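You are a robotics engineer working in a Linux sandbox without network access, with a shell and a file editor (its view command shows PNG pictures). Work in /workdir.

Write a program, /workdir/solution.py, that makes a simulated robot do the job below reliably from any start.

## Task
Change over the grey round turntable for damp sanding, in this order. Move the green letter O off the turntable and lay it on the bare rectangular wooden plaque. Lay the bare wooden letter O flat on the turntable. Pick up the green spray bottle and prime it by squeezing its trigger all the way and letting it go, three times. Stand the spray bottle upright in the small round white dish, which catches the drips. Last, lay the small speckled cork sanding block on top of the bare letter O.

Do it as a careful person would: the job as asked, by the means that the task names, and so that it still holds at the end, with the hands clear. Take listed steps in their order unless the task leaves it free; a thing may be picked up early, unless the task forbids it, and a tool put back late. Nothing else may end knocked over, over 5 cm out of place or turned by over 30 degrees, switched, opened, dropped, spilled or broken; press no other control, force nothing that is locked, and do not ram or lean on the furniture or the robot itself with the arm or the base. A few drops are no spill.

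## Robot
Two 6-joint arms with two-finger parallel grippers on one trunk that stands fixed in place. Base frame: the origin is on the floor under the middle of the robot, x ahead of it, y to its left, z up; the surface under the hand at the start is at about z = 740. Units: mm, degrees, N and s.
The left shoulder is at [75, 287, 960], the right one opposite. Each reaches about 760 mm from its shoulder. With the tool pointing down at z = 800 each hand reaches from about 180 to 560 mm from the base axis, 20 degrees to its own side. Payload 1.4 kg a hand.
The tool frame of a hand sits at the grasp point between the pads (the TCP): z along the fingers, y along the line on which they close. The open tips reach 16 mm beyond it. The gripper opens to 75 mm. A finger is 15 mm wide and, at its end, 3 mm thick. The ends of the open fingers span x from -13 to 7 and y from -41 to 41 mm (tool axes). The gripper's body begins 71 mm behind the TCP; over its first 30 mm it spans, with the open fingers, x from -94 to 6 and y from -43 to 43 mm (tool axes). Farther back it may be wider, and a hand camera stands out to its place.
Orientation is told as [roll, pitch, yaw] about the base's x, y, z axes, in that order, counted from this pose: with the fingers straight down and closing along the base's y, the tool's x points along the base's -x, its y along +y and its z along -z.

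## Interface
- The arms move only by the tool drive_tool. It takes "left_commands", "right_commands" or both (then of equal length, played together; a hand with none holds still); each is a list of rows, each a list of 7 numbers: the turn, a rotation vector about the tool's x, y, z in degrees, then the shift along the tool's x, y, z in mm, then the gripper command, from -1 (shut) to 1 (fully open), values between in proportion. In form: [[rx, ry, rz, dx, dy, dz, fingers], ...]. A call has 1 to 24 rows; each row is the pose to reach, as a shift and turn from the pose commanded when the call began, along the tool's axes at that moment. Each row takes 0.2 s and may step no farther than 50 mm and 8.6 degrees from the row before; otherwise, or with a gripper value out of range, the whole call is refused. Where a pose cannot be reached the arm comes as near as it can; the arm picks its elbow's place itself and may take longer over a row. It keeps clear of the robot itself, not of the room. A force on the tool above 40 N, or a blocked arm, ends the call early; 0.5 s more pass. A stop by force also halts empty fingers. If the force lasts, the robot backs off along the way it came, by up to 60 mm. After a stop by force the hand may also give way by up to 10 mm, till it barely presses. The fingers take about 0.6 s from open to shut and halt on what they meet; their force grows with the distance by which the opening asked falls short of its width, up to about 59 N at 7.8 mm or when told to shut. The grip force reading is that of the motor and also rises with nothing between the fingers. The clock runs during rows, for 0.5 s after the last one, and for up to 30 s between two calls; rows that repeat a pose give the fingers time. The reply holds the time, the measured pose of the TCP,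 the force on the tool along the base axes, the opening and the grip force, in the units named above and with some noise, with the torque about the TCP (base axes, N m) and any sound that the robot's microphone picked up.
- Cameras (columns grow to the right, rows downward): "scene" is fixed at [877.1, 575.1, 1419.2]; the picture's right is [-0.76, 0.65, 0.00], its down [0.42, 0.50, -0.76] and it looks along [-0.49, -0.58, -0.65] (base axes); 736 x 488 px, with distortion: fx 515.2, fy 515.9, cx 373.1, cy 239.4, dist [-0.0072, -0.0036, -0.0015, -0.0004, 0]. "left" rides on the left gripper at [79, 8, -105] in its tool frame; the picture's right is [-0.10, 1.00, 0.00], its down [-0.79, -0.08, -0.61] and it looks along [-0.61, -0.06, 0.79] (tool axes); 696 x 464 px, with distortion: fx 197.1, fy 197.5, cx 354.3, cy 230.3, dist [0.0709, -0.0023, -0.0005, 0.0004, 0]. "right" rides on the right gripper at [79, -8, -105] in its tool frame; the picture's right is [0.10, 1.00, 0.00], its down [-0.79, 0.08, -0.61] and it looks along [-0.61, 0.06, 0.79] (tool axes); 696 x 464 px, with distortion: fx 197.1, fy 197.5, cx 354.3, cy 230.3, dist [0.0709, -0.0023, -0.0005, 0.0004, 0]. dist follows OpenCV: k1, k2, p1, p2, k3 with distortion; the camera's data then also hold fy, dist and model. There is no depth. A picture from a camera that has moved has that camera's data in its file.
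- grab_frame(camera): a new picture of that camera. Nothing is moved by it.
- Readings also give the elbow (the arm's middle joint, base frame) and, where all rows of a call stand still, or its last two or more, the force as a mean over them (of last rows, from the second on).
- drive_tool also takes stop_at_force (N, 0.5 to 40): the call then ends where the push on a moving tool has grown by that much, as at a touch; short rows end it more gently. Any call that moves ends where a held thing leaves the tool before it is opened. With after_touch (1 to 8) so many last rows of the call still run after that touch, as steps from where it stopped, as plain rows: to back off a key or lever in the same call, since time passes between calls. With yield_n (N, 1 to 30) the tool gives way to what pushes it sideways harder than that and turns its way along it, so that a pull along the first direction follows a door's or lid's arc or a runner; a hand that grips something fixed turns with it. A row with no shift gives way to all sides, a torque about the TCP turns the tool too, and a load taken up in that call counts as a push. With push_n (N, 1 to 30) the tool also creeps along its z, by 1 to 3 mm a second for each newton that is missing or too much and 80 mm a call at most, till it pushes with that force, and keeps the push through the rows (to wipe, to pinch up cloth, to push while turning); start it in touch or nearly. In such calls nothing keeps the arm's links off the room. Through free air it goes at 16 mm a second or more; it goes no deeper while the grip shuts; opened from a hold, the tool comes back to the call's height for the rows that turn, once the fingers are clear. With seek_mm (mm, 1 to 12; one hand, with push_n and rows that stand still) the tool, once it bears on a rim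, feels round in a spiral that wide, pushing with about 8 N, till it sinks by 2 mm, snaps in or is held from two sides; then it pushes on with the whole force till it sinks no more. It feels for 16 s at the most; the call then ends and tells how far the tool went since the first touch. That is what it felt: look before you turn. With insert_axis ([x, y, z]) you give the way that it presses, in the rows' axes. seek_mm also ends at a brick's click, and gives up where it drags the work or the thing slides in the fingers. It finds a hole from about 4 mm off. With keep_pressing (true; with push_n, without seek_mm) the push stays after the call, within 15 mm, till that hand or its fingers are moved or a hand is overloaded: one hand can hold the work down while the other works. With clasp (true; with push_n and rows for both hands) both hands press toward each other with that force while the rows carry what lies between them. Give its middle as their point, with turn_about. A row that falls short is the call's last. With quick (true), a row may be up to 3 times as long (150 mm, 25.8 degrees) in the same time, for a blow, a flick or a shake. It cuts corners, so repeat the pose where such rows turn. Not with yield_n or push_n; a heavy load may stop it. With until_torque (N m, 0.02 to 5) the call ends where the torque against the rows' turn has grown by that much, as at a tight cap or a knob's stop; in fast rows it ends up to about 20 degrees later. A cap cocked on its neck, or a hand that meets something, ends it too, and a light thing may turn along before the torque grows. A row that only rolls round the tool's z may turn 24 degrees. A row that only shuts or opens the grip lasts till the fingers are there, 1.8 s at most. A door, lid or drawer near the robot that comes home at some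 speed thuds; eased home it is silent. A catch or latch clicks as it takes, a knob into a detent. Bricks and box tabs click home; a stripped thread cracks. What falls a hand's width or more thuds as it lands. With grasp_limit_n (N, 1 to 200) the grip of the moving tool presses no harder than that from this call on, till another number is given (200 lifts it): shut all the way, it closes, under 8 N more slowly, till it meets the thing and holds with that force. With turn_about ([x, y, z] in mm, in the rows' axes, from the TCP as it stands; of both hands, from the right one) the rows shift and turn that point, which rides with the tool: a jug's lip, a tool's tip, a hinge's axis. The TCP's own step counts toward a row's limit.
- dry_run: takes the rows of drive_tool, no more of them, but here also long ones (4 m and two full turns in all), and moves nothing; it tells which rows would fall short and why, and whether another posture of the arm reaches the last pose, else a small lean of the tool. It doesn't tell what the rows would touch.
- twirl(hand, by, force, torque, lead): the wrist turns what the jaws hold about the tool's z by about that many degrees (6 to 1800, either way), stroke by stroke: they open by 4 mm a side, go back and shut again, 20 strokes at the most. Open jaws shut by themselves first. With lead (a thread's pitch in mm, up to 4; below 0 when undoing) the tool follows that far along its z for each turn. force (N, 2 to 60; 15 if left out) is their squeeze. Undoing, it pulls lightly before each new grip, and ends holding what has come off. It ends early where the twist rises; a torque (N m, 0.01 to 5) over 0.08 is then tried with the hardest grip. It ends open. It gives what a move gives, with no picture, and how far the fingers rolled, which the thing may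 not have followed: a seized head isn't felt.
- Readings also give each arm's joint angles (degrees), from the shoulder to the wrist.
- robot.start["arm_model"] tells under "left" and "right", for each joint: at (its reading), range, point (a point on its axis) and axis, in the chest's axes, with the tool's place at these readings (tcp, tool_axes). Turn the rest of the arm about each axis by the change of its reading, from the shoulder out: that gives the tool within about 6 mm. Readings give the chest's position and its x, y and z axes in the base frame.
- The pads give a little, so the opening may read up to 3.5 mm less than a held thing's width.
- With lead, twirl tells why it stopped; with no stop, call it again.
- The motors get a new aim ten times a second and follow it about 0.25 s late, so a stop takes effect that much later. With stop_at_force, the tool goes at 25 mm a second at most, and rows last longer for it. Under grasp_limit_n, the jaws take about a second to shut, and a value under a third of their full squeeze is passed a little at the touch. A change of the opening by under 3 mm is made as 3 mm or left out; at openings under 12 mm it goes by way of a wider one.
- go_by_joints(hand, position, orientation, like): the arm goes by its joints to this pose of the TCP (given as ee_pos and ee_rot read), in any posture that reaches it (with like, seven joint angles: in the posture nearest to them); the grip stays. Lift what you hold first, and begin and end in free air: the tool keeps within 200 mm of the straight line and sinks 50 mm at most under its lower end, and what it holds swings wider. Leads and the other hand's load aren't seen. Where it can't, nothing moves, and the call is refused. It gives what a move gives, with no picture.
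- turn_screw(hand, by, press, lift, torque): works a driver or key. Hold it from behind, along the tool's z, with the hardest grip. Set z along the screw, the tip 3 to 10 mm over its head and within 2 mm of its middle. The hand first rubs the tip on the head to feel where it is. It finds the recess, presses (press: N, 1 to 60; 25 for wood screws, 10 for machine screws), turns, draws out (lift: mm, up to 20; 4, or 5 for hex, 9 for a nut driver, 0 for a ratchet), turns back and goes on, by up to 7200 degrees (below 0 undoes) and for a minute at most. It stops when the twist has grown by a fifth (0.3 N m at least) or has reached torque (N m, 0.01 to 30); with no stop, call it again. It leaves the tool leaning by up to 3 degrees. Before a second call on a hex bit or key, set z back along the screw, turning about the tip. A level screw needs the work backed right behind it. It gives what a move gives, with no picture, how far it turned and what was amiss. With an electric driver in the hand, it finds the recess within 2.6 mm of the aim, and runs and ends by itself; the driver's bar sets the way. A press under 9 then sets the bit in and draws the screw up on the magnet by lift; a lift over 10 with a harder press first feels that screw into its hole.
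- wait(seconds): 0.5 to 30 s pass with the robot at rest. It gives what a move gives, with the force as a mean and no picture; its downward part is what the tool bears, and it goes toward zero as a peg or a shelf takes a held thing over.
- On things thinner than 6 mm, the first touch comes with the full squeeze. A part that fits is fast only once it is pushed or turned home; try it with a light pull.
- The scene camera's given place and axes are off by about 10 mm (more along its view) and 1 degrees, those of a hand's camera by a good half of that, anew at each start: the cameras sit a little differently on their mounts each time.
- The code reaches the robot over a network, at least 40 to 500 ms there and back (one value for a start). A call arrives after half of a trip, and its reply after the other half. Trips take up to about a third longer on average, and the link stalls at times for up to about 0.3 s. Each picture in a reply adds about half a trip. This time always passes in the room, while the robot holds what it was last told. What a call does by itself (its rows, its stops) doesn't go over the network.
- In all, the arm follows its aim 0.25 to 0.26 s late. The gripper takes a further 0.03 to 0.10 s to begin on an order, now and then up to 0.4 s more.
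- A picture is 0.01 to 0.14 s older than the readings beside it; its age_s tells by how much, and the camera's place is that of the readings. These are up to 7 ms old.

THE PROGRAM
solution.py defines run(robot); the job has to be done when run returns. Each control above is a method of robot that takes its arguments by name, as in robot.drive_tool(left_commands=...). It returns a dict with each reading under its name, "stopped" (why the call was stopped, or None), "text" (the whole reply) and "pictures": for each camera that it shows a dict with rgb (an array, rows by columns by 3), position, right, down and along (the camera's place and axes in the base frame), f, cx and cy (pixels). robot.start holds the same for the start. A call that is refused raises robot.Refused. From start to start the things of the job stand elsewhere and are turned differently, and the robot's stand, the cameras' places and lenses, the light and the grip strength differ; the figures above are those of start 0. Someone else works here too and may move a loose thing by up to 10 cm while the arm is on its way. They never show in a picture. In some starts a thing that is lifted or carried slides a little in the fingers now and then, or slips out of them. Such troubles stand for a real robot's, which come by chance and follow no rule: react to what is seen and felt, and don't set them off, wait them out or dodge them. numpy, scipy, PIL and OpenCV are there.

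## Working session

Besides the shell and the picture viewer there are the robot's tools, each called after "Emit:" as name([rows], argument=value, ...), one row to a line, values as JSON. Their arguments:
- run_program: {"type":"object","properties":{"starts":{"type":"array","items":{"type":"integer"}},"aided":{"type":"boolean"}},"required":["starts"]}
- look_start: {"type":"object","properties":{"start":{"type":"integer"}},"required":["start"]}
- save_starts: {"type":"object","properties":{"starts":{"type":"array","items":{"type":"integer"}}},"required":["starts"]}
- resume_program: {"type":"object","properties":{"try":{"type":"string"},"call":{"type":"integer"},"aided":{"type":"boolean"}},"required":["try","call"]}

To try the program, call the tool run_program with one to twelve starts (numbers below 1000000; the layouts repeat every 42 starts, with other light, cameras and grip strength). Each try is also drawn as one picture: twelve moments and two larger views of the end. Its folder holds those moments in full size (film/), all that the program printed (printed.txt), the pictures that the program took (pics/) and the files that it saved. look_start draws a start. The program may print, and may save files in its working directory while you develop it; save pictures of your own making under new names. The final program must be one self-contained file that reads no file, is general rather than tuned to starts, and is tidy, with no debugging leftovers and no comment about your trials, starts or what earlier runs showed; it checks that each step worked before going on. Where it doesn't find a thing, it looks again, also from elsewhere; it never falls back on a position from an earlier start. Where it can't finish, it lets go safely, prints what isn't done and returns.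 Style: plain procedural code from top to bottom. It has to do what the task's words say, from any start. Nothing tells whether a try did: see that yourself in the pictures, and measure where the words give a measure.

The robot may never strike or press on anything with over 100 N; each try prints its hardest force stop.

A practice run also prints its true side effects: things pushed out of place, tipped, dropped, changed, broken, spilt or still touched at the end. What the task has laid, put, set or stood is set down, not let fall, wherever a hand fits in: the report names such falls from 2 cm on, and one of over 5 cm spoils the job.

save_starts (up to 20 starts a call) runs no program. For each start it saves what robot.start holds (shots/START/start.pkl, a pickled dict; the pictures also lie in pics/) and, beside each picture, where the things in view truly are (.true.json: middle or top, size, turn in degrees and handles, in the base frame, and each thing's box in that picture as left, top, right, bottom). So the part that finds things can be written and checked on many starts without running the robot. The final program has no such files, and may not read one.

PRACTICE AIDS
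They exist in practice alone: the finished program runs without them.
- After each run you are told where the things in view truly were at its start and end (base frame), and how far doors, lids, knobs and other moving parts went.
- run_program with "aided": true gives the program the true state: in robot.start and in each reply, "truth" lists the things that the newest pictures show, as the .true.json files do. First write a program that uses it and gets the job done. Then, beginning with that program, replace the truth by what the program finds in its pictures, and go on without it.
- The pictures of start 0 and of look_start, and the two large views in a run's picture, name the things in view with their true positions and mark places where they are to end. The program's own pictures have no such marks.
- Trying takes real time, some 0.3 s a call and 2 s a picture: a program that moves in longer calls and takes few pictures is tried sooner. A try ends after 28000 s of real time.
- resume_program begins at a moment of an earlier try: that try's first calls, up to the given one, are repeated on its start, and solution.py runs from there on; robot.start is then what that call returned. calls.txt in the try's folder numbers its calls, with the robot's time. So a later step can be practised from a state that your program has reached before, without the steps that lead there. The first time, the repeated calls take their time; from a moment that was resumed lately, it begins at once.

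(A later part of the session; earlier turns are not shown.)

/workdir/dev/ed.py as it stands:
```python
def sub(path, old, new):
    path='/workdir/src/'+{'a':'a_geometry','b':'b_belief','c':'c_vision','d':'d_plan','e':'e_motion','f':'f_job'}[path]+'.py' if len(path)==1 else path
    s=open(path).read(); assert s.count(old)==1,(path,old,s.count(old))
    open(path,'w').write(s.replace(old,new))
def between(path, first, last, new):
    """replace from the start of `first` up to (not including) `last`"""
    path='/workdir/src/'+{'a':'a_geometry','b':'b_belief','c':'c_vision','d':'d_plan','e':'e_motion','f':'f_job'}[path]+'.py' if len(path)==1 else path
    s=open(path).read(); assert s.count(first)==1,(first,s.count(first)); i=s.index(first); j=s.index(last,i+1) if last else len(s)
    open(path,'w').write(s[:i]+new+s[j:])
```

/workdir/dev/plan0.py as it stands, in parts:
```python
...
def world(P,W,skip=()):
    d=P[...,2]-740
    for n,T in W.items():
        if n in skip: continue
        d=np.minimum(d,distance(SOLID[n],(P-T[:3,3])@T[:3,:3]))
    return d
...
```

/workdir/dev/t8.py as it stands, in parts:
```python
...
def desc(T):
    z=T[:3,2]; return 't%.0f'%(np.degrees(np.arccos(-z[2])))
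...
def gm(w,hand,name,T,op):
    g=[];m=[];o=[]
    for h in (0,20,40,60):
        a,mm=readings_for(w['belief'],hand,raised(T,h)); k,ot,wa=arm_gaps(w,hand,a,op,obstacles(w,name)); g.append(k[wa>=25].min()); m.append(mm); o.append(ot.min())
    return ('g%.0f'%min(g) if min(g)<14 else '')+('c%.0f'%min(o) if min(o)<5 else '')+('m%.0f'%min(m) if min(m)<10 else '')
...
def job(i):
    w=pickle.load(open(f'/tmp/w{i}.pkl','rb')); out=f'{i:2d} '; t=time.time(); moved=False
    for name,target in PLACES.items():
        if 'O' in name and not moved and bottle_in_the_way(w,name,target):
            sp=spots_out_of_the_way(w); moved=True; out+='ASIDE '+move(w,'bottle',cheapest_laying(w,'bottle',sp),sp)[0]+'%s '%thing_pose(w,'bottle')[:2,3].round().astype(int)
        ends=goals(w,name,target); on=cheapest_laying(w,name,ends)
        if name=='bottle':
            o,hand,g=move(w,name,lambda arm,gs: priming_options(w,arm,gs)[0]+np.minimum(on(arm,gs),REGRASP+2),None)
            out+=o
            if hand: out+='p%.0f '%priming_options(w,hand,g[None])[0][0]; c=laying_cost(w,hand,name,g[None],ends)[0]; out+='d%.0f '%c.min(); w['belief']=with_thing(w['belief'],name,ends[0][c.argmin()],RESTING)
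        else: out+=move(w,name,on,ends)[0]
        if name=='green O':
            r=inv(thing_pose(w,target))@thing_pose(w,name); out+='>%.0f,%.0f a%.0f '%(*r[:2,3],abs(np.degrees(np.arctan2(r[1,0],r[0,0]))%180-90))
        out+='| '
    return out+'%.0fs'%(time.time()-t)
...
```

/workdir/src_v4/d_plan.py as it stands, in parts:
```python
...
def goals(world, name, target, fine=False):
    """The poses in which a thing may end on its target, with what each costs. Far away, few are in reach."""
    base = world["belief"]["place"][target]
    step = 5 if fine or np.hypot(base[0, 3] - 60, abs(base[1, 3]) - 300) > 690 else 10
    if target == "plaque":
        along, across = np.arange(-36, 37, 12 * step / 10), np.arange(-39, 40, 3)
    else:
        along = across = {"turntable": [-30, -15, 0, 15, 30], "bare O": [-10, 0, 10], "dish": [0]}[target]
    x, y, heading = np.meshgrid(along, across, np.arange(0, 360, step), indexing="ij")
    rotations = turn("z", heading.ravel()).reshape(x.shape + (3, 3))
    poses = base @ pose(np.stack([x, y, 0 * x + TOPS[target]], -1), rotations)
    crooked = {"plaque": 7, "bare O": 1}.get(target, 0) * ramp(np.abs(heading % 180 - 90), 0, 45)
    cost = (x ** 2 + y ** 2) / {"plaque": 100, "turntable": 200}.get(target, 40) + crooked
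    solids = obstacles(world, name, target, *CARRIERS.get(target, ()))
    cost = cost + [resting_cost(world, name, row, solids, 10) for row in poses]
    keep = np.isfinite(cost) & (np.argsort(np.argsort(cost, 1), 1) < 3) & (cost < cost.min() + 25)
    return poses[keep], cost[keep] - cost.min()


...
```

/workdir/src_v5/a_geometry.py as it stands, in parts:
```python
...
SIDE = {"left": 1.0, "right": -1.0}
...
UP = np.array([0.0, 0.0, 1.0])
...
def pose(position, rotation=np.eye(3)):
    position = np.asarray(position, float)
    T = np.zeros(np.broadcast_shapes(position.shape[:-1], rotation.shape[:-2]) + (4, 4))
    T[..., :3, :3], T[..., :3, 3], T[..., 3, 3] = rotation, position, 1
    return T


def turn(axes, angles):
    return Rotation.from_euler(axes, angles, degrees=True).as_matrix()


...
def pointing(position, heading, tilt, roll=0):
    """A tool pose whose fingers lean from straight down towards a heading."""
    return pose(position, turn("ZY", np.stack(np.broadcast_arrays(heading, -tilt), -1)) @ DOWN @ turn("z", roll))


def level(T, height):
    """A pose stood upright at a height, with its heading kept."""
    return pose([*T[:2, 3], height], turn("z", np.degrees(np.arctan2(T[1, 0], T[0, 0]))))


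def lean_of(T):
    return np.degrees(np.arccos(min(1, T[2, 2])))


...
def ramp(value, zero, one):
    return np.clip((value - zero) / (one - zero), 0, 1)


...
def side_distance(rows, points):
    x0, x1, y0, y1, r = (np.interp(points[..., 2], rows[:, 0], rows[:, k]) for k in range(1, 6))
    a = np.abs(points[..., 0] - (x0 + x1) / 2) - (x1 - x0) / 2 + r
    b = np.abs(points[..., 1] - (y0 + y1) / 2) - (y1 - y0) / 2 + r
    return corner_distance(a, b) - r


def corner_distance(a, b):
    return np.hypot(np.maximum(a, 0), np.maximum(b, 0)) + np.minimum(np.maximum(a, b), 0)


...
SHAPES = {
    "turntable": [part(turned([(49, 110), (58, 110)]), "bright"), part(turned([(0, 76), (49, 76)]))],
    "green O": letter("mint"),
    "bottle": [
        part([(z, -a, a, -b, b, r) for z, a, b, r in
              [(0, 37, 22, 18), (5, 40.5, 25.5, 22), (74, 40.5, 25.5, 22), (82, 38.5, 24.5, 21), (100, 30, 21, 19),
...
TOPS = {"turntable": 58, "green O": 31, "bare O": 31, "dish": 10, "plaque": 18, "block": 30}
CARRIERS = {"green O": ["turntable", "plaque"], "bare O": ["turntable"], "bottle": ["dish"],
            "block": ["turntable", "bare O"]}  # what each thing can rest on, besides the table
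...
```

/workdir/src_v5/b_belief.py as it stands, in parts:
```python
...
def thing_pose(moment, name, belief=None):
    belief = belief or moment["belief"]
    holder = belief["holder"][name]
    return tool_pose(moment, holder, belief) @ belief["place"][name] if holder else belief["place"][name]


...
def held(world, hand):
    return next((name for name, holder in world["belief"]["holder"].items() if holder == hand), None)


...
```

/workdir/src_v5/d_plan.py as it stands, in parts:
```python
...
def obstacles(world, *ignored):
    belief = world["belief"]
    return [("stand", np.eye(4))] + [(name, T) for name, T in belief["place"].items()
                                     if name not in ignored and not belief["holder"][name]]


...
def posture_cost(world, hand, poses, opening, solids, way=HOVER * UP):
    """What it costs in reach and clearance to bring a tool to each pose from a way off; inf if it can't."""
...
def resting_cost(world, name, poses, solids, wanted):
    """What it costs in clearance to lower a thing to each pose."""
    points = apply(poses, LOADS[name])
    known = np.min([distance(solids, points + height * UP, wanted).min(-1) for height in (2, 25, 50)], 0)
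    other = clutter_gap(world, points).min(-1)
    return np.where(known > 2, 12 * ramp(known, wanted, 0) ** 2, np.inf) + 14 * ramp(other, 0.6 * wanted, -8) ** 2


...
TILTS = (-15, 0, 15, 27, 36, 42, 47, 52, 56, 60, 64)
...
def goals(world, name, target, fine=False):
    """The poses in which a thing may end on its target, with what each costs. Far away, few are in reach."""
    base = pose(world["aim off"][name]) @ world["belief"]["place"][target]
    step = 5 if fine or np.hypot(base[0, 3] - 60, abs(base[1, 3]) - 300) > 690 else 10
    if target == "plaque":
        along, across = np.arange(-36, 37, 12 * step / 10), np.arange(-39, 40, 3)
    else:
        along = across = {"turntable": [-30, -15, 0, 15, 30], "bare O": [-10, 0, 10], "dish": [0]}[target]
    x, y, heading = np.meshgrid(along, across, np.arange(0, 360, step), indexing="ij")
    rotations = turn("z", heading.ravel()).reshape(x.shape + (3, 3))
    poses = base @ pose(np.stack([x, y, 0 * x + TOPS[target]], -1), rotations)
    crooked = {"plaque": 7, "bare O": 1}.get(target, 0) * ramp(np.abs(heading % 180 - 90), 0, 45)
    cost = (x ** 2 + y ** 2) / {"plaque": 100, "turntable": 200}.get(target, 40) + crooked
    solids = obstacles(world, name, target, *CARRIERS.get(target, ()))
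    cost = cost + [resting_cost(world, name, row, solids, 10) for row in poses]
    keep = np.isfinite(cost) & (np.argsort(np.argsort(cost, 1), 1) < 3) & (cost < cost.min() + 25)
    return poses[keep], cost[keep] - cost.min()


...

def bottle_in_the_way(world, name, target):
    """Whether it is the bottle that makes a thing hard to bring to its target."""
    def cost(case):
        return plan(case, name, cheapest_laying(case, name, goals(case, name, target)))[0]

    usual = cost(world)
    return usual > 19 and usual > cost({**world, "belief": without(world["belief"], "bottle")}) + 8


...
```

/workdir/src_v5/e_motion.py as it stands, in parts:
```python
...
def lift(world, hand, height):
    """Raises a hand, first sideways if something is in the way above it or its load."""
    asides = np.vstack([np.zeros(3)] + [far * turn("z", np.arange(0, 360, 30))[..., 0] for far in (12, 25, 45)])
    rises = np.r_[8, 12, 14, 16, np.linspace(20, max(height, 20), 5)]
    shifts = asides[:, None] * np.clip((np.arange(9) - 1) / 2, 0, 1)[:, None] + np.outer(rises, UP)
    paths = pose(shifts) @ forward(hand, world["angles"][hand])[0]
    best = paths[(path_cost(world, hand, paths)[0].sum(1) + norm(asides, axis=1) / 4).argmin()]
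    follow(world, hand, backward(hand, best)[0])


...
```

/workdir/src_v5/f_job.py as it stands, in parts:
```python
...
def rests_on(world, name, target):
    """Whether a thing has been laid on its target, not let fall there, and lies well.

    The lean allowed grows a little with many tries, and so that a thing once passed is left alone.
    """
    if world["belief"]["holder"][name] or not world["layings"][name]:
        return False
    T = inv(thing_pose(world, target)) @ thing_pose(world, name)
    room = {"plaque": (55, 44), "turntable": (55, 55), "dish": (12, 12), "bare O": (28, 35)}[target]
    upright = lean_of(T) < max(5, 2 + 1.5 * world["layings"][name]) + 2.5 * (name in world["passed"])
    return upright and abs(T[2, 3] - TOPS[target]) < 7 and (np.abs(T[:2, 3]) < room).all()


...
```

```bash
cd /workdir; cat /tmp/base8.txt | head -60; ls runs | tail -20; cat dev/wrap.py
```

```text
 0 26r~11t61 Lg10 >-24,24 a70 | 0rt36 L | 1lt50 p1 d0 | 1rt36 L | 12s
 1 9lt56 L >0,21 a30 | 1rt47 L | 1lt45 p1 d0 | 2rt52 L | 5s
 2 8rt36 @740 2lt52 L >0,6 a0 | 0rt36 L | 5lt75 p2 d1 | 6lt0 @740 0rt36 L | 16s
 3 10rt36 @799 4lt60 L >0,0 a0 | 0rt27 L | 2lt60 p1 d0 | 10lt56g13 L | 28s
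 4 ASIDE 9lt40 L [600 240] 16rt52 @740g8 7lt52 L >-18,9 a5 | 0rt36 L | 3lt75 p1 d0 | 0rt47 L | 17s
 5 10rt36 @740 4lt52 L >6,0 a0 | 0rt27 L | 3lt65 p1 d0 | 0rt36 L | 26s
 6 5lt60 L >0,9 a0 | 6rt52 L | 2lt45 p2 d0 | 6rt52 L | 3s
 7 7rt52 L >12,-9 a10 | 0rt27 L | 3rt70 p1 d0 | 0rt42 L | 7s
 8 3lt56 L >0,-21 a0 | 1rt47 L | 4lt45 p0 d0 | 2rt47 L | 5s
 9 11rt36 @740 5lt52 L >-12,18 a10 | 0rt27 L | 1lt55 p1 d0 | 0rt42 L | 12s
10 18lt60 Lm9 >12,-15 a30 | 3rt15 L | 4lt50 p4 d0 | 1rt47 L | 12s
11 3lt56 L >12,0 a0 | 0rt27 L | 4lt70 p1 d0 | 0rt42 L | 7s
12 0lt36 L >0,0 a0 | 0lt27 L | 3lt25 p3 d0 | 5lt36c-2 L | 11s
13 8l~11t37 L >-0,-3 a10 | 0lt27 L | 4lt30 p3 d0 | 1lt36 L | 7s
14 19rt60 L >-24,6 a70 | 0rt36 L | 9lt45 p1 dinf | 0rt47 L | 12s
15 ASIDE 5lt70 L [720 210] 7lt60 L >12,-9 a0 | 1rt27 L | 3lt70 p1 d0 | 0rt42 L | 5s
16 7l~11t57 L >0,-0 a0 | 3rt52 L | 1lt40 p1 d0 | 3rt52 L | 3s
17 9rt56 L >-12,6 a80 | 0rt27 L | 1lt45 p1 d0 | 0rt36 L | 6s
18 12rt60 L >0,-9 a70 | 3rt15 L | 4lt55 p4 d0 | 1rt42 L | 9s
19 21rt60 Lg9 >12,-18 a55 | 0rt27 L | 8rt45 @740 2lt60 p1 d0 | 0rt36 L | 30s
20 11rt56 L >-12,6 a75 | 0rt27 L | 1lt45 p1 d0 | 6lt0 @740 0rt42 L | 28s
21 1lt36 L >0,-0 a10 | 0lt15 L | 1lt45 p1 d0 | 2lt15 L | 8s
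22 14rt60 Lg13 >-0,0 a30 | 0rt27 L | 1lt50 p1 d0 | 0rt36 L | 14s
23 16rt47 @740 2lt42 L >-0,3 a0 | 0rt36 L | 7rt45 @740 1lt45 p1 d0 | 6rt47 L | 16s
24 11rt42 @799 5lt60 L >0,0 a0 | 0rt36 L | 3lt35 p2 d0 | 0rt36 L | 22s
25 13rt60 L >-12,0 a50 | 5rt52 L | 1lt45 p1 d0 | 2rt52 L | 13s
26 1lt36 Lc4 >-0,3 a0 | 0lt15 L | 8lt55 p4 d0 | 0lt27 L | 11s
27 11rt47 L >12,-9 a60 | 0rt15 L | 4lt50 p3 d0 | 0rt27 L | 13s
29 ASIDE 2lt75 L [750 240] 20lt60 Lm9 >-30,3 a15 | 0rt27 L | 6lt75 p4 d0 | 0rt36 L | 14s
30 16rt60 L >-12,-12 a65 | 0rt27 L | 4lt35 p2 d0 | 0rt42 L | 19s
31 ASIDE 2lt75 L [750 270] 13rt47 @740 6lt52 L >-6,3 a5 | 0rt42 L | 6lt75 p4 d0 | 1rt47 L | 24s
32 4lt56 L >-0,-15 a10 | 0lt27 L | 1lt45 p1 d0 | 5lt15 L | 8s
33 0lt15 L >-0,0 a0 | 0lt15 L | 5lt55 p4 d0 | 0lt15 L | 14s
34 58l~21t62 Lg10m3 >-36,-3 a20 | 0rt36 L | 4lt45 p3 d0 | 0rt36 L | 16s
35 0lt42 L >-0,12 a0 | 1rt47 L | 3lt40 p3 d0 | 2lt47 L | 6s
36 0rt15 L >0,0 a0 | 1rt15 L | 1rt45 p1 d0 | 0rt0 L | 11s
37 ASIDE 12lt55 L [630 150] 53r*t56 Lm6 >36,-18 a20 | 1rt42 L | 6lt75 p3 d0 | 1rt47 L | 12s
38 11rt60 L >-12,12 a20 | 0rt27 L | 6lt40 p4 d1 | 0rt36 L | 9s
39 6lt36g6 L >0,0 a0 | 0lt27 L | 1lt45 p1 d0 | 9lt15 Lm9 | 7s
40 0lt27 L >0,0 a0 | 0lt15 L | 2lt35 p2 d0 | 0lt15 L | 12s
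41 0lt36 L >-0,0 a0 | 0lt0 L | 2lt40 p1 d0 | 1lt15 L | 11s
037_start1044
038_start1023
038_start1037
038_start1044
039_start1023
039_start1037
039_start1041
039_start1044
040_start1045
040_start1046
040_start1047
040_start1048
040_start1049
040_start2016
040_start2017
040_start2018
040_start2019
040_start2020
040_start2021
040_start2022


# ================= development wrapper
import sys, pickle, time, copy, traceback
_N={'green O':'ring letter','bare O':'bare oh letter','plaque':'bare plaque','block':'sanding block','dish':'mixing dish','turntable':'banding wheel top','bottle':'water mister'}
_LOG=[]; _SNAP=[]; _T={'truth':None,'time':0,'calls':0,'pic':None}
np.set_printoptions(precision=1,suppress=True,linewidth=220)
def _log(*a): _LOG.append('%3d %5.1f '%(_T['calls'],_T['time'])+' '.join(str(x) for x in a))
_SLIPS=[]
def _slip(robot,f,k,kw):
    w=_T.get('world')
    if not _SLIPS or not w or k!='drive_tool': return
    h='left' if 'left_commands' in kw else 'right'; n=held(w,h); rows=kw[h+'_commands']
    fr=sys._getframe(); names=[]
    while fr: names.append(fr.f_code.co_name); fr=fr.f_back
    if 'rng' not in _T:
        _T['rng']=np.random.default_rng(int(abs(sum(robot.start['left_ee_pos']))*10)); _T['when']={x:_T['rng'].choice(['lift','travel']) for x in _SLIPS}
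    if n in _SLIPS and _T['when'][n] in names and len(rows)>5:
        _SLIPS.remove(n); m=int(_T['rng'].integers(len(rows)//3,len(rows)))
        f(**{h+'_commands':rows[:m]}); f(**{h+'_commands':[[0]*6+[min(1,w['width'][h]/37.5-1+0.25)]]*2}); r=f(**{h+'_commands':[[0]*6+[-1]]*2}); _T['calls']+=2
        _log('!! FORCED DROP',n,_T['when'][n],m,len(rows))
        return {**r,'stopped':'the held thing left the tool'}
class _Robot:
    def __init__(s,r): s.r=r; s.start=r.start; s.Refused=r.Refused; _T['truth']=r.start.get('truth')
    def __getattr__(s,k):
        f=getattr(s.r,k)
        def g(**kw):
            _T['calls']+=1
            r=_slip(s.r,f,k,kw) or f(**kw); _T['time']=r.get('time_s',_T['time'])
            if k=='grab_frame': _T['truth']=r.get('truth'); _T['pic']=r['pictures'][kw['camera']]
            elif k=='drive_tool' or r['stopped']:
                h='left' if 'left_commands' in kw or kw.get('hand')=='left' else 'right'
                snd=r['text'][r['text'].find('sound'):][:80].replace('\n',' ') if 'sound' in r['text'] else ''
                _log('     ',k[:5],h[0],len(kw.get(h+'_commands',[])),np.array(r[h+'_ee_pos']),'w',r[h+'_width'],'f',r[h+'_finger_force'],np.array(r[h+'_contact_force']),(r['stopped'] or '')[:70],snd)
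            return r
        return g
def _errs(world):
    if not _T['truth']: return ''
    out=''
    things=_T['truth']['things'] if isinstance(_T['truth'],dict) else _T['truth']
    d={t['name']:t for t in things}; E={}
    for k,n in _N.items():
        if n in d and k in world['belief']['place']:
            t=d[n]; c=np.array(t.get('centre',t.get('top')))
            m={'bottle':[-8.7,0,112.5],'turntable':[0,0,58],'dish':[0,0,14],'plaque':[0,0,9]}.get(k,[0,0,15.3])
            T=thing_pose(world,k); E[k]=(apply(T,np.array([m],float))[0]-c,t,T)
    if not E: return ''
    common=np.median([e[0] for e in E.values()],0); out='(%.0f,%.0f,%.0f)'%tuple(common)
    for k,(e,t,T) in E.items():
        e=e-common
        if norm(e)>3 or world['belief']['holder'][k] or t.get('tilt',0)>2: out+=' %s(%.0f,%.0f,%.0f%s)'%(k[:3],*e,' t%s/%.0f'%(t.get('tilt'),np.degrees(np.arccos(min(1,T[2,2])))) if world['belief']['holder'][k] or t.get('tilt') else '')
    if 'small spray bottle trigger' in d and d['small spray bottle trigger']['now']>0.5: out+=' trig %s'%d['small spray bottle trigger']['now']
    if 'banding wheel head' in d and abs(d['banding wheel head']['now']-_T.get('wheel',0))>1.5: _T['wheel']=d['banding wheel head']['now']; out+=' WHEEL %s'%_T['wheel']
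    return out
_prepare=prepare
def prepare(world,camera,picture):
    v=_prepare(world,camera,picture); v['raw']={**picture,'rgb':cv2.imencode('.jpg',picture['rgb'],[1,98,cv2.IMWRITE_JPEG_SAMPLING_FACTOR,cv2.IMWRITE_JPEG_SAMPLING_FACTOR_444])[1]}; v['truth']=_T['truth']; return v
_study=study
def study(world,view,wanted=(),jury=()):
    anywhere=bool(jury)
    snap=copy.deepcopy({k:v for k,v in world.items() if k not in('robot','views','clutter gap','outside','off table','dice')})
    snap['angles'],snap['width']=view['angles'],view['width']
    t=time.process_time(); seen=_study(world,view,wanted,jury)
    _SNAP.append({'world':snap,'camera':view['camera'],'wanted':list(wanted),'anywhere':anywhere,'truth':view['truth'],'pic':view['raw'],'after':world['belief'],'call':_T['calls']})
    new=[n[:3] for n in THINGS if n in snap['belief']['place'] and np.max(apart(snap['belief']['place'][n],world['belief']['place'][n])[0])>12]
    _log('look#%d'%(len(_SNAP)-1),view['camera'],' '.join(n[:3]+('?' if n not in seen else '') for n in wanted),'|',' '.join(n[:3] for n in seen),'|','JUMP %s'%new if new else '',_errs(world),'%.1fs'%(time.process_time()-t))
    return seen
def _trace(name,show=lambda a,r:''):
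    f=globals()[name]
    def g(*a,**k):
        t=time.process_time()
        try: r=f(*a,**k)
        except Exception as e: _log('!!',name,repr(e)[:150]); raise
        _log('<',name,[x for x in a[1:] if isinstance(x,str)],show(a,r),'%.1fs'%(time.process_time()-t)); return r
    globals()[name]=g
def _d(T):
    z=T[:3,2]; return '%s h%.0f t%.0f'%(T[:3,3],np.degrees(np.arctan2(z[1],z[0])),np.degrees(np.arccos(np.clip(-z[2],-1,1))))
_trace('plan',lambda a,r:'cost %.1f %s %s spot %s'%(r[0],r[1],r[2] is not None and _d(thing_pose(a[0],a[1])@r[2]),r[3] is not None and r[3][:3,3]))
_trace('home_in',lambda a,r:'miss %s %.1fdeg'%(tool_pose(a[0],a[1])[:3,3]-a[2]()[:3,3]-a[3],apart(a[2](),tool_pose(a[0],a[1]))[1]))
_trace('glide',lambda a,r:'miss %s %.1fdeg'%(tool_pose(a[0],a[1])[:3,3]-a[2][:3,3],apart(a[2],tool_pose(a[0],a[1]))[1]))
_trace('travel',lambda a,r:_d(a[2])+' miss %s'%(tool_pose(a[0],a[1])[:3,3]-a[2][:3,3]))
_trace('route',lambda a,r:'n %d gap %.0f'%(len(r),path_cost(a[0],a[1],forward(a[1],r)[0])[1].min()))
_trace('calibrate',lambda a,r:'%s %s'%(a[0]['belief']['error'][SLOT[a[1]]][9:],np.array([q for q,_ in fit(a[0]['belief'],r,FINGERS,False)[1].values()])*10))
for _n in ('pick','set_down','lift','locate','squeeze_trigger','get_clear'): _trace(_n,lambda a,r:r if r is not None else '')
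_JOINTS=[]
_follow=follow
def follow(world,hand,corners):
    q0=world['angles'][hand]; _follow(world,hand,corners); n=held(world,hand)
    _JOINTS.append((_T['calls'],hand,q0,world['angles'][hand],backward(hand,world['aim'][hand])[0],n,world['belief']['place'].get(n),sys._getframe(1).f_code.co_name))
_trace('watch_bottle')
_first_world=first_world
def first_world(robot):
    _T['world']=_first_world(robot); return _T['world']
_run=run
def run(robot):
    try: _run(_Robot(robot))
    except Exception: print(traceback.format_exc()[-1500:])
    open('log.txt','w').write('\n'.join(_LOG)+'\n')
    w=_T['world']; pickle.dump({'snaps':_SNAP,'joints':_JOINTS,'maps':{k:w[k] for k in('clutter gap','outside','off table')}},open('snaps.pkl','wb'))
```

```bash
cd /workdir; cat > /tmp/e1.py <<'EOF'
import sys; sys.path.insert(0,'dev')
from ed import *
sub('e','''    """Raises a hand, first sideways if something is in the way above it or its load."""
    asides = np.vstack([np.zeros(3)] + [far * turn("z", np.arange(0, 360, 30))[..., 0] for far in (12, 25, 45)])
''','''    """Raises a hand, first sideways if something is in the way above it. The bottle would drag its dish along."""
    sizes = () if held(world, hand) == "bottle" else (12, 25, 45)
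    asides = np.vstack([np.zeros((1, 3))] + [far * turn("z", np.arange(0, 360, 30))[..., 0] for far in sizes])
''')
sub('d','''    base = pose(world["aim off"][name]) @ world["belief"]["place"][target]
''','''    base = world["belief"]["place"][target]
    base = pose(world["aim off"][name]) @ level(base, base[2, 3])
''')
sub('f','''    T = inv(thing_pose(world, target)) @ thing_pose(world, name)
    room''','''    lean, T = lean_of(thing_pose(world, name)), inv(thing_pose(world, target)) @ thing_pose(world, name)
    room''')
sub('f','upright = lean_of(T) <','upright = lean <')
EOF
python /tmp/e1.py; cat src/b_belief.py; cat dev/load.py
```

```text
# ---------------------------------------------------------------- what is believed
# The filter's state: the twist of the scene camera; for each arm the offsets of its six joints,
# the shift of its base and the twist of its camera; and a twist for each thing.

SLOT = {"scene": slice(0, 6), "left": slice(6, 21), "right": slice(21, 36)}
SLOT.update({name: slice(36 + 6 * k, 42 + 6 * k) for k, name in enumerate(THINGS)})
STATES = 36 + 6 * len(THINGS)
SCENE_DOUBT = [8, 8, 15, 0.9, 0.9, 0.9]
ARM_DOUBT = [0.4, 0.4, 0.7, 3.5, 1.2, 2, 6, 4, 3, 4, 4, 6, 0.5, 0.5, 0.5]
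ARM_DRIFT = [0.07, 0.07, 0.07, 0.17, 0.15, 0.17, 0.6, 0.6, 0.6, 0, 0, 0, 0, 0, 0]
RESTING = [10, 10, 0.5, 0.3, 0.3, 8]
LEANING = [5, 5, 1, 4, 4, 8]
REST_DRIFT = [0.4, 0.4, 0, 0, 0, 0.3]
GRIPPED = [5, 2, 5, 3, 5, 3]
GRIP_DRIFT = [1, 0.3, 1, 0.5, 1.5, 0.5]


def first_belief():
    """Nothing found yet. A wrist that reads wrongly in pitch still has its fingertips near their reading."""
    spread = np.diag(np.r_[SCENE_DOUBT, ARM_DOUBT, ARM_DOUBT, np.ones(STATES - 36)])
    for hand in SIDE:
        first = SLOT[hand].start
        spread[first + 6, first + 3] = 240 * np.radians(ARM_DOUBT[3])
    return {"error": np.zeros(STATES), "cov": spread @ spread.T, "place": {}, "holder": {}}


def with_thing(belief, name, place, doubt, holder=None):
    """The belief with a thing put anew: on its own, or in the tool frame of the hand that holds it."""
    cov, slot = belief["cov"].copy(), SLOT[name]
    cov[slot], cov[:, slot] = 0, 0
    cov[slot, slot] = np.diag(np.square(doubt))
    return {"error": belief["error"], "cov": cov, "place": {**belief["place"], name: place},
            "holder": {**belief["holder"], name: holder}}


def doubt_at_rest(name, T):
    """How closely a guessed place holds. A bottle may lean, unless it stands on the table."""
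    return LEANING if name == "bottle" and T[2, 3] > TABLE + 5 else RESTING


def without(belief, name):
    return {**belief, **{key: {k: v for k, v in belief[key].items() if k != name} for key in ("place", "holder")}}


def nudged(belief, step):
    """The belief moved by one step of the state, or by many side by side."""
    places = {}
    for name, T in belief["place"].items():
        pivot = np.zeros(3) if belief["holder"][name] else T[:3, 3]
        places[name] = pose(pivot) @ twist(step[..., SLOT[name]]) @ pose(-pivot) @ T
    return {**belief, "error": belief["error"] + step, "place": places}


def true_arm(belief, hand, angles):
    """Where the tool and the joints truly are at these joint readings."""
    error = belief["error"][..., SLOT[hand]]
    T, joints = forward(hand, angles + error[..., :6])
    return pose(error[..., 6:9]) @ T, joints + error[..., None, 6:9]


def readings_for(belief, hand, T):
    """The joint readings that put the tool truly at a pose, and the margin to the arm's limits."""
    error = belief["error"][SLOT[hand]]
    angles, stretch = backward(hand, pose(-error[6:9]) @ T)
    angles = angles - error[:6]
    return angles, np.minimum(stretch / 1.5, np.minimum(angles - JOINT_LOW, JOINT_HIGH - angles).min(-1))


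def tool_pose(moment, hand, belief=None):
    """Where a tool is in the world as it is now, or as it was when a picture was taken."""
    return true_arm(belief or moment["belief"], hand, moment["angles"][hand])[0]


def thing_pose(moment, name, belief=None):
    belief = belief or moment["belief"]
    holder = belief["holder"][name]
    return tool_pose(moment, holder, belief) @ belief["place"][name] if holder else belief["place"][name]


def camera_pose(view, belief):
    camera = view["camera"]
    mount = twist(belief["error"][..., SLOT[camera]][..., -6:])
    if camera == "scene":
        return view["pose"] @ mount
    return tool_pose(view, camera, belief) @ view["mount"] @ mount


def held(world, hand):
    return next((name for name, holder in world["belief"]["holder"].items() if holder == hand), None)


def finger_solids(T, width):
    return [("finger", T @ pose([0, width / 2, 0])), ("thumb", T @ pose([0, -width / 2, 0]))]


def arm_solids(belief, hand, angles, width):
    """One arm as (shape, pose) pairs, its camera last."""
    T, joints = true_arm(belief, hand, angles)
    solids = [("shoulder", pose(joints[0]))]
    for shape, a, b in zip(("upper arm", "forearm", "wrist", "motor"), joints, joints[1:]):
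        solids.append((shape, pose(a, Rotation.align_vectors(b - a, UP)[0].as_matrix())))
    return solids + finger_solids(T, width) + [("palm", T), ("camera", T)]


def all_solids(view, belief):
    """Everything known that can stand in a camera's way."""
    solids = [("stand", np.eye(4))] + [(name, thing_pose(view, name, belief)) for name in belief["place"]]
    for hand in SIDE:
        arm = arm_solids(belief, hand, view["angles"][hand], view["width"][hand])
        solids += arm[:-1] if hand == view["camera"] else arm
    return solids


def ground(belief, name, points):
    """The height at which a thing would rest with its middle over each point."""
    height = np.full(points.shape[:-1], TABLE)
    for other in CARRIERS.get(name, ()):
        if other in belief["place"] and not belief["holder"][other]:
            T = belief["place"][other]
            over = side_distance(SHAPES[other][0]["rows"][-1:], apply(inv(T), points)) < 0
            height = np.where(over, np.maximum(height, T[2, 3] + TOPS[other]), height)
    return height
import sys,pickle,time,glob,os; sys.path.insert(0,'dev'); sys.path.insert(0,'.')
exec(compile(''.join(open(f).read() for f in sorted(glob.glob('/workdir/src/[a-f]_*.py'))),'all','exec'))
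from tab import truth, ids
from mont import montage
np.set_printoptions(precision=1,suppress=True,linewidth=200)
NAMES={'green O':'ring letter','bare O':'bare oh letter','plaque':'bare plaque','block':'sanding block','dish':'mixing dish','turntable':'banding wheel top','bottle':'water mister'}
def true_poses(things):
    d={t['name']:t for t in things}; out={}
    for k,n in NAMES.items():
        if n not in d: continue
        t=d[n]; c=t.get('centre',t.get('top'))
        out[k]=pose([c[0],c[1],t['foot_top_z'][0] if 'foot_top_z' in t else 740],turn('z',t['yaw']))
    if 'bottle' in out: out['bottle']=out['bottle']@pose([8.7,0,0])
    return out
def rpose(r,hand): return pose(r[hand+'_ee_pos'],turn('xyz',r[hand+'_ee_rot'])@DOWN)
def mkworld(s):
    import types
    return first_world(types.SimpleNamespace(start=s))
def perr(name,T,U):
    d=T[:3,3]-U[:3,3]; a=untwist(inv(U)@T)[5]; p={'bottle':360}.get(name,180)
    return norm(d), 0 if name in('dish','turntable') else (a+p/2)%p-p/2
def draw(w,b,v,rgb,names,zoom=2):
    im=cv2.resize(rgb,None,fx=zoom,fy=zoom,interpolation=cv2.INTER_CUBIC)
    e=expected_edges(b,v,names)
    if e:
      for p,c in zip(e['pixel'],e['crease']): cv2.circle(im,tuple(int(x) for x in np.round(((p+.5)*zoom-.5)*16)),14,(0,0,255) if c else (255,0,0),-1,cv2.LINE_AA,4)
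    return im
```

```bash
cd /workdir; sed -n 230,423p src/c_vision.py
```

```text
        allowed &= norm(FIELD[..., :2] - near[:2], axis=-1) < 170
    tiles = np.c_[np.argwhere(allowed) // TILE, spots[allowed][:, 2]]
    found = []
    for tile in np.unique(tiles, axis=0):
        places = spots[allowed][(tiles == tile).all(1)]
        for heading in HEADINGS[name]:
            spun = pose([0, 0, 0], turn("z", heading))
            points, normals, crease, colour = outline(name, apply(inv(spun), camera[None, :3, 3] - places.mean(0))[0])
            rim = np.flatnonzero(~crease)
            rim = rim[::1 + len(rim) // 80]
            sides = [apply(spun, points[rim] + side * normals[rim])[:, None] + places for side in (-4, 4)]
            score = rim_score(view, colour[rim], *(project(view, apply(inv(camera), side)) for side in sides))
            found.append((score.max(), pose(places[score.argmax()]) @ spun))
    chosen = []
    for _, T in sorted(found, key=lambda item: -item[0])[:60]:
        if all(np.max(np.divide(apart(T, other), (15, 20))) > 1 for other in chosen):
            chosen.append(T)
    return chosen[:7]


def face_points(name):
    """Points all over the face that tells a thing: its top, or the bottle's shoulder."""
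    body = SHAPES[name][0]
    if name == "bottle":
        points = body["skins"][0][0].reshape(-1, 3)
        return points[(points[:, 2] > 85) & (points[:, 2] < 135)]
    points = (FIELD[:45, :45] - FIELD[22, 22]).reshape(-1, 3) + body["high"][2] * UP
    return points[part_distance(body, points - 4.5 * UP) < -4]


FACES = {name: face_points(name) for name in THINGS}


def face_evidence(belief, view, name):
    """How much of a thing's face has its colour in a picture, from 0 to 1."""
    camera, T = camera_pose(view, belief), thing_pose(view, name, belief)
    points = apply(T, FACES[name])
    pixels = project(view, apply(inv(camera), points))
    pixels = pixels[in_frame(view, pixels) & ~hidden(all_solids(view, belief), points, camera[:3, 3])][None]
    above = np.array([thing_pose(view, other, belief)[:3, 3] - T[:3, 3] for other in belief["place"]])
    shaded = ((norm(above[:, :2], axis=1) < 70) & (above[:, 2] > 5)).any()
    if pixels.shape[1] < 20 or (shaded and name in ("plaque", "dish")):
        return 0.7
    suits = ramp(np.mean(suiting(view, SHAPES[name][0]["colour"], pixels) > 0.35), 0.45, 0.9)
    if name == "plaque":
        shades = sample(view["image"], pixels)[0]
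        usual = np.median(shades, 0)
        suits *= ramp(np.mean(norm(shades - usual, axis=1) < 0.15 * norm(usual)), 0.3, 0.85)
    return suits


def judge(belief, view, name, marks):
    """How well a picture bears out a thing's place, and how well it shows that place, both from 0 to 1."""
    if name not in marks:
        return 0, 0
    quality, share = marks[name]
    coarseness = norm(camera_pose(view, belief)[:3, 3] - thing_pose(view, name, belief)[:3, 3]) / view["focal"][0]
    return (quality * ramp(share, 0, 0.35) * (0.3 + 0.7 * face_evidence(belief, view, name)),
            ramp(share, 0.15, 0.45) * ramp(coarseness, COARSEST, 0.7 * COARSEST))


def try_place(belief, view, name, T, doubt, rough=False):
    """A thing fitted to a picture from a guess: how good the fit is, and its place."""
    trial, marks = fit(with_thing(belief, name, T, doubt, belief["holder"].get(name)), view, [name], rough)
    return judge(trial, view, name, marks)[0], trial["place"][name]


def search(world, belief, view, name, anywhere):
    """The best fit of a thing where it is believed to be, else around there or all over the table."""
    found = [(0, None)]
    place = belief["place"].get(name)
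    if belief["holder"].get(name):
        for droop in (0, -12, 12, -25, 25):
            found.append(try_place(belief, view, name, pose([0, 0, 0], turn("y", droop)) @ place, GRIPPED, True))
            if found[-1][0] > SURE[name] + 0.1:
                break
        return max(found, key=lambda item: item[0])
    if place is not None:
        found.append(try_place(belief, view, name, place, doubt_at_rest(name, place), True))
    if max(quality for quality, _ in found) < SURE[name] + 0.12:
        for T in candidates(without(belief, name), view, name, None if anywhere or place is None else place[:3, 3]):
            quality, T = try_place(belief, view, name, T, doubt_at_rest(name, T))
            found.append((quality - 0.12 * (charted(world["clutter gap"], T[:3, 3]) < 0), T))
    return max(found, key=lambda item: item[0])


def drifted(world, view):
    """The belief grown less sure since the last picture, the more so the more an arm's posture has changed."""
    belief, drift = world["belief"], np.zeros(STATES)
    for hand in SIDE:
        moved = np.abs(view["angles"][hand] - world["last angles"][hand]).max()
        drift[SLOT[hand]] = np.multiply(ARM_DRIFT, min(3, 0.2 + moved / 25))
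    for name, holder in belief["holder"].items():
        drift[SLOT[name]] = GRIP_DRIFT if holder else REST_DRIFT
    world["last angles"] = view["angles"]
    return {**belief, "cov": belief["cov"] + np.diag(drift ** 2)}


def lost(world, name):
    return world["credit"][name] < LIKELY * SURE[name]


def vouched_for(world, name):
    """Whether what has been laid on a thing is still seen there, so that the thing itself must be beneath it."""
    places = world["belief"]["place"]
    loads = [load for load in world["touched"] if name in CARRIERS[load] and not world["belief"]["holder"][load]]
    return any(norm((places[load] - places[name])[:2, 3]) < 50 and not lost(world, load) for load in loads)


def backing(belief, views, name, place):
    """The best merit that some pictures give a place of a thing, summed over the cameras."""
    merits = [(view["camera"], try_place(belief, view, name, place, RESTING)[0]) for view in views]
    return sum(max(merit for source, merit in merits if source == camera) for camera in dict(merits))


def study(world, view, wanted=(), jury=()):
    """Updates the belief by a picture, finds anew what has moved, and returns the things recognised.

    With a jury of pictures, wanted things are sought all over the table, and it decides between rival places.
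    A thing's credit is the best merit that it has had in its place, until a picture shows it missing there.
    A hand's camera sees too little of a bottle that hangs from that same hand.
    """
    belief = drifted(world, view)
    things = [name for name in THINGS if (name, belief["holder"].get(name)) != ("bottle", view["camera"])]
    fitted, marks = fit(belief, view, things + FINGERS)
    good = [name for name, (quality, _) in marks.items()
            if quality > (LIKELY * SURE[name] if name in THINGS and not belief["holder"][name] else 0.18)]
    belief = fitted if len(good) == len(marks) else fit(belief, view, good)[0]
    seen = []
    for name in things:
        quality, telling = judge(fitted, view, name, marks)
        credit = max(quality, world["credit"][name] * (1 - telling * ramp(quality / SURE[name], 0.45, 0.2)))
        if vouched_for(world, name):
            credit = max(credit, world["credit"][name])
        elif name in wanted or (telling > 0.5 and quality < LIKELY * SURE[name]):
            better, place = search(world, belief, view, name, jury and name in wanted)
            holder, former = belief["holder"].get(name), belief["place"].get(name)
            if better <= SURE[name]:
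                moved = False
            elif holder or (telling > 0.5 and apart(place, former)[0] < 50):
                moved = better > quality + (0.15 if holder else 0.08)
            else:
                moved = (credit < LIKELY * SURE[name]
                         or backing(belief, jury, name, place) > backing(belief, jury, name, former) + 0.08)
            if moved:
                doubt = GRIPPED if holder else np.multiply(doubt_at_rest(name, place), [3, 3, 1, 1, 1, 2.5])
                belief = fit(with_thing(belief, name, place, doubt, holder), view, [name], rough=False)[0]
                quality, credit, world["witnesses"][name] = better, better, set()
        if quality > LIKELY * SURE[name]:
            seen.append(name)
        if quality > SURE[name]:
            world["witnesses"][name].add(view["camera"])
        world["credit"][name] = credit
    world["belief"] = belief
    return seen


def bare_table(belief, view):
    """The cells of the field that a picture shows as bare table."""
    camera = camera_pose(view, belief)
    points = FIELD + (TABLE + 16) * UP
    pixels = project(view, apply(inv(camera), points))
    free = in_frame(view, pixels) & (suiting(view, "dark", pixels) > 0.5)
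    free &= norm(points - camera[:3, 3], axis=-1) < COARSEST * view["focal"][0]
    free[free] = ~hidden(all_solids(view, belief), points[free], camera[:3, 3])
    return free


def signed_gap(mask):
    """For each cell of the field, how far it lies outside a region."""
    mask = np.uint8(mask)
    return CELL * (cv2.distanceTransform(1 - mask, cv2.DIST_L2, 5) - cv2.distanceTransform(mask, cv2.DIST_L2, 5) - 0.5)


def hull_gap(points):
    """For each cell of the field, how far it lies outside the convex hull of some points."""
    area = np.zeros(FIELD.shape[:2], np.uint8)
    cells = np.int32((points[:, :2] - FIELD[0, 0, :2])[:, ::-1] / CELL)
    return signed_gap(cv2.fillConvexPoly(area, cv2.convexHull(cells), 1))


def chart_table(world):
    """Maps where other things may stand, and where there is surely table.

    The table's edge runs between the robot and the job's things, so there is table among and just behind them.
    """
    clutter = ~np.any([bare_table(world["belief"], view) for view in world["views"]], 0)
    places, feet = world["belief"]["place"], []
    for name, T in places.items():
        clutter &= side_distance(SHAPES[name][0]["rows"], apply(inv(T), FIELD + (T[2, 3] + 27) * UP)) > 9
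        feet += [point for point in apply(T, cloud(name, 6)) if point[2] < T[2, 3] + 1 < TABLE + 20]
    world["clutter gap"] = signed_gap(cv2.morphologyEx(np.uint8(clutter), cv2.MORPH_OPEN, np.ones((3, 3))))
    world["outside"] = hull_gap(np.array([T[:3, 3] for T in places.values()]))
    world["off table"] = hull_gap(np.vstack([feet, feet + 250 * unit(np.array(feet) * [1, 1, 0])]))
```

```bash
cd /workdir; cat > /tmp/e2.py <<'EOF'
import sys; sys.path.insert(0,'dev')
from ed import *
between('d','def goals(','def free_spots','''def goals(world, name, target, fine=False):
    """The poses in which a thing may be laid on its target, with what each costs. Far away, few are in reach."""
    base = world["belief"]["place"][target]
    base = pose(world["aim off"][name]) @ level(base, base[2, 3])
    far = np.hypot(base[0, 3] - 60, abs(base[1, 3]) - 300) > 690
    if target == "plaque":
        along, across = np.arange(-60, 61, 6 if fine or far else 12), np.arange(-39, 40, 3)
    else:
        along = across = {"turntable": [-30, -15, 0, 15, 30], "bare O": [-10, 0, 10], "dish": [0]}[target]
    x, y, heading = np.meshgrid(along, across, np.arange(0, 360, 5 if fine or far else 10), indexing="ij")
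    rotations = turn("z", heading.ravel()).reshape(x.shape + (3, 3))
    poses = base @ pose(np.stack([x, y, 0 * x + TOPS[target]], -1), rotations)
    crooked = {"plaque": 7, "bare O": 1}.get(target, 0) * ramp(np.abs(heading % 180 - 90), 0, 45)
    off = np.hypot(x, y)
    cost = {"plaque": np.minimum(off ** 2 / 100, 4 + off / 5), "turntable": off ** 2 / 200}.get(target, off ** 2 / 40)
    solids = obstacles(world, name, target, *CARRIERS.get(target, ()))
    cost = cost + crooked + [resting_cost(world, name, row, solids, 10) for row in poses]
    keep = np.isfinite(cost) & (np.argsort(np.argsort(cost, 1), 1) < 3) & (cost < cost.min() + 25)
    return poses[keep], cost[keep] - cost.min()


''')
EOF
python /tmp/e2.py; python dev/t8.py 0 10 14 19 29 34 37 30
```

```text
 0 25r~11t61 Lg10 >-24,24 a70 | 0rt36 L | 1lt50 p1 d0 | 1rt36 L | 16s
10 19lt60 L >18,-15 a30 | 2rt15 L | 4lt50 p4 d0 | 1rt42 L | 23s
14 19rt60 L >-24,6 a70 | 0rt36 L | 9lt45 p1 dinf | 0rt47 L | 14s
19 21rt60 Lg9 >12,-18 a55 | 0rt27 L | 8rt45 @740 2lt60 p1 d0 | 0rt36 L | 40s
29 ASIDE 2lt75 L [750 240] 18lt60 L >-36,-0 a10 | 0rt27 L | 6lt75 p4 d0 | 0rt42 L | 23s
34 35l~21t62 L >-54,-6 a25 | 0rt36 L | 4lt45 p4 d0 | 0rt36 L | 21s
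37 ASIDE 12lt55 L [630 150] 23rt60 L >60,-33 a75 | 1rt36 L | 6lt75 p3 d0 | 0rt47 L | 21s
30 16rt60 L >-12,-12 a65 | 0rt27 L | 4lt35 p2 d0 | 0rt42 L | 33s
```

```bash
cd /workdir; cat > /tmp/e3.py <<'EOF'
import sys; sys.path.insert(0,'dev')
from ed import *
sub('d','''    cost = {"plaque": np.minimum(off ** 2 / 100, 4 + off / 5), "turntable": off ** 2 / 200}.get(target, off ** 2 / 40)
''','''    cost = {"plaque": np.minimum(off ** 2 / 100, 4 + off / 5), "turntable": off ** 2 / 200}.get(target, off ** 2 / 40)
    if target == "plaque":
        cost[corner_distance(np.abs(x) - 32, np.abs(y) - 10) > 30] = np.inf
''')
sub('d','''def bottle_in_the_way(''','''def best_push(world, name, target):
    """The push with shut fingertips that best brings an O to its target's middle.

    Returns what it gains, the hand, the tool's pose at the touch, the way from there and the pose to begin at.
    """
    T = thing_pose(world, name)
    off = (thing_pose(world, target) - T)[:3, 3] * [1, 1, 0]
    bearing = np.degrees(np.arctan2(off[1], off[0]))
    course, askew, tilt, length = np.array(list(product(bearing + np.arange(-45, 46, 15), (-40, -20, 0, 20, 40),
                                                        TILTS[2:-1], range(12, 49, 6)))).T
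    ahead = turn("z", course)[..., 0]
    radius = 65 - side_distance(SHAPES[name][0]["rows"], -65 * ahead @ T[:3, :3])
    touch = pointing(T[:3, 3] - (radius + 12)[:, None] * ahead + 21 * UP, course + askew, tilt)
    way, start = length[:, None] * ahead, pose(-20 * ahead) @ touch
    gain = (norm(off) ** 2 - norm(off - way, axis=1) ** 2) / 50 - np.abs(askew) / 20
    gain -= resting_cost(world, name, pose(way) @ T, obstacles(world, name, target), 10)
    gains = {hand: gain - posture_cost(world, hand, start, 0, obstacles(world))
             - posture_cost(world, hand, pose(way) @ touch, 0, obstacles(world, name), 10 * UP) for hand in SIDE}
    hand = max(SIDE, key=lambda arm: gains[arm].max())
    best = gains[hand].argmax()
    return gains[hand][best], hand, touch[best], way[best], start[best]


def bottle_in_the_way(''')
EOF
python /tmp/e3.py
python - <<'EOF'
s=open('/workdir/dev/t8.py').read()
s=s.replace("""        out+='| '""","""            g,h,touch,way,start=best_push(w,name,target)
            if g>0: r=inv(thing_pose(w,target))@pose(way)@thing_pose(w,name); out+='PUSH g%.0f %s%s %s >%.0f,%.0f '%(g,h[0],desc(touch),gm(w,h,name,pose(way)@touch,0),*r[:2,3])
            if 'g' in sys.argv: break
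        out+='| '""")
open('/workdir/dev/t8.py','w').write(s)
EOF
python dev/t8.py g
```

```text
 0 25r~11t61 Lg10 >-24,24 a70 11s
 1 9lt56 L >0,21 a30 PUSH g4 lt27  >9,13 2s
 2 8rt36 @740 2lt52 L >0,6 a0 18s
 3 10rt36 @799 4lt60 L >-0,-0 a0 42s
 4 ASIDE 9lt40 L [600 240] 16rt52 @740g8 7lt52 L >-18,9 a5 PUSH g5 lt42  >0,10 34s
 5 10rt36 @740 4lt52 L >6,-0 a0 41s
 6 5lt60 L >0,9 a0 2s
 7 7rt52 L >12,-9 a10 PUSH g1 rt47  >0,-8 2s
 8 3lt56 L >0,-21 a0 2s
 9 11rt36 @740 5lt52 L >-12,18 a10 13s
10 19lt60 L >18,-15 a30 PUSH g2 lt47  >6,-16 20s
11 3lt56 L >12,3 a0 PUSH g3 lt36  >1,-3 3s
12 0lt36 L >-0,0 a0 6s
13 8l~11t37 L >0,-3 a10 3s
14 19rt60 L >-24,6 a70 PUSH g9 lt42  >-1,13 13s
15 ASIDE 5lt70 L [720 210] 7lt60 L >12,-9 a0 PUSH g2 lt52  >0,-11 5s
16 7l~11t57 L >-0,0 a0 2s
17 9rt56 L >-12,6 a80 3s
18 12rt60 L >-0,-9 a70 11s
19 21rt60 Lg9 >12,-18 a55 PUSH g2 lt52  >0,-16 40s
20 11rt56 L >-12,6 a75 40s
21 1lt36 L >0,-0 a10 6s
22 14rt60 Lg13 >0,0 a30 15s
23 16rt47 @740 2lt42 L >-0,3 a0 16s
24 11rt42 @799 4lt60 L >0,0 a0 37s
25 13rt60 L >-12,0 a50 19s
26 1lt36 Lc4 >-0,3 a0 5s
27 11rt47 L >12,-9 a60 13s
29 ASIDE 2lt75 L [750 240] 18lt60 L >-36,-0 a10 PUSH g23 lt52  >-1,9 25s
30 16rt60 L >-12,-12 a65 31s
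31 ASIDE 2lt75 L [750 270] 13rt47 @740 6lt52 L >-6,3 a5 PUSH g0 lt42  >6,1 41s
32 4lt56 L >-0,-15 a10 3s
33 0lt15 L >0,-0 a0 11s
34 35l~21t62 L >-54,-6 a25 PUSH g47 lt56 m9 >-9,11 17s
35 0lt42 L >0,12 a0 6s
36 0rt15 L >0,-0 a0 11s
37 ASIDE 12lt55 L [630 150] 24rt60 L >54,-30 a70 PUSH g20 lt52  >37,-35 16s
38 11rt60 L >-12,12 a20 7s
39 6lt36g6 L >-0,0 a0 3s
40 0lt27 L >0,-0 a0 8s
41 0lt36 L >-0,0 a0 6s
```

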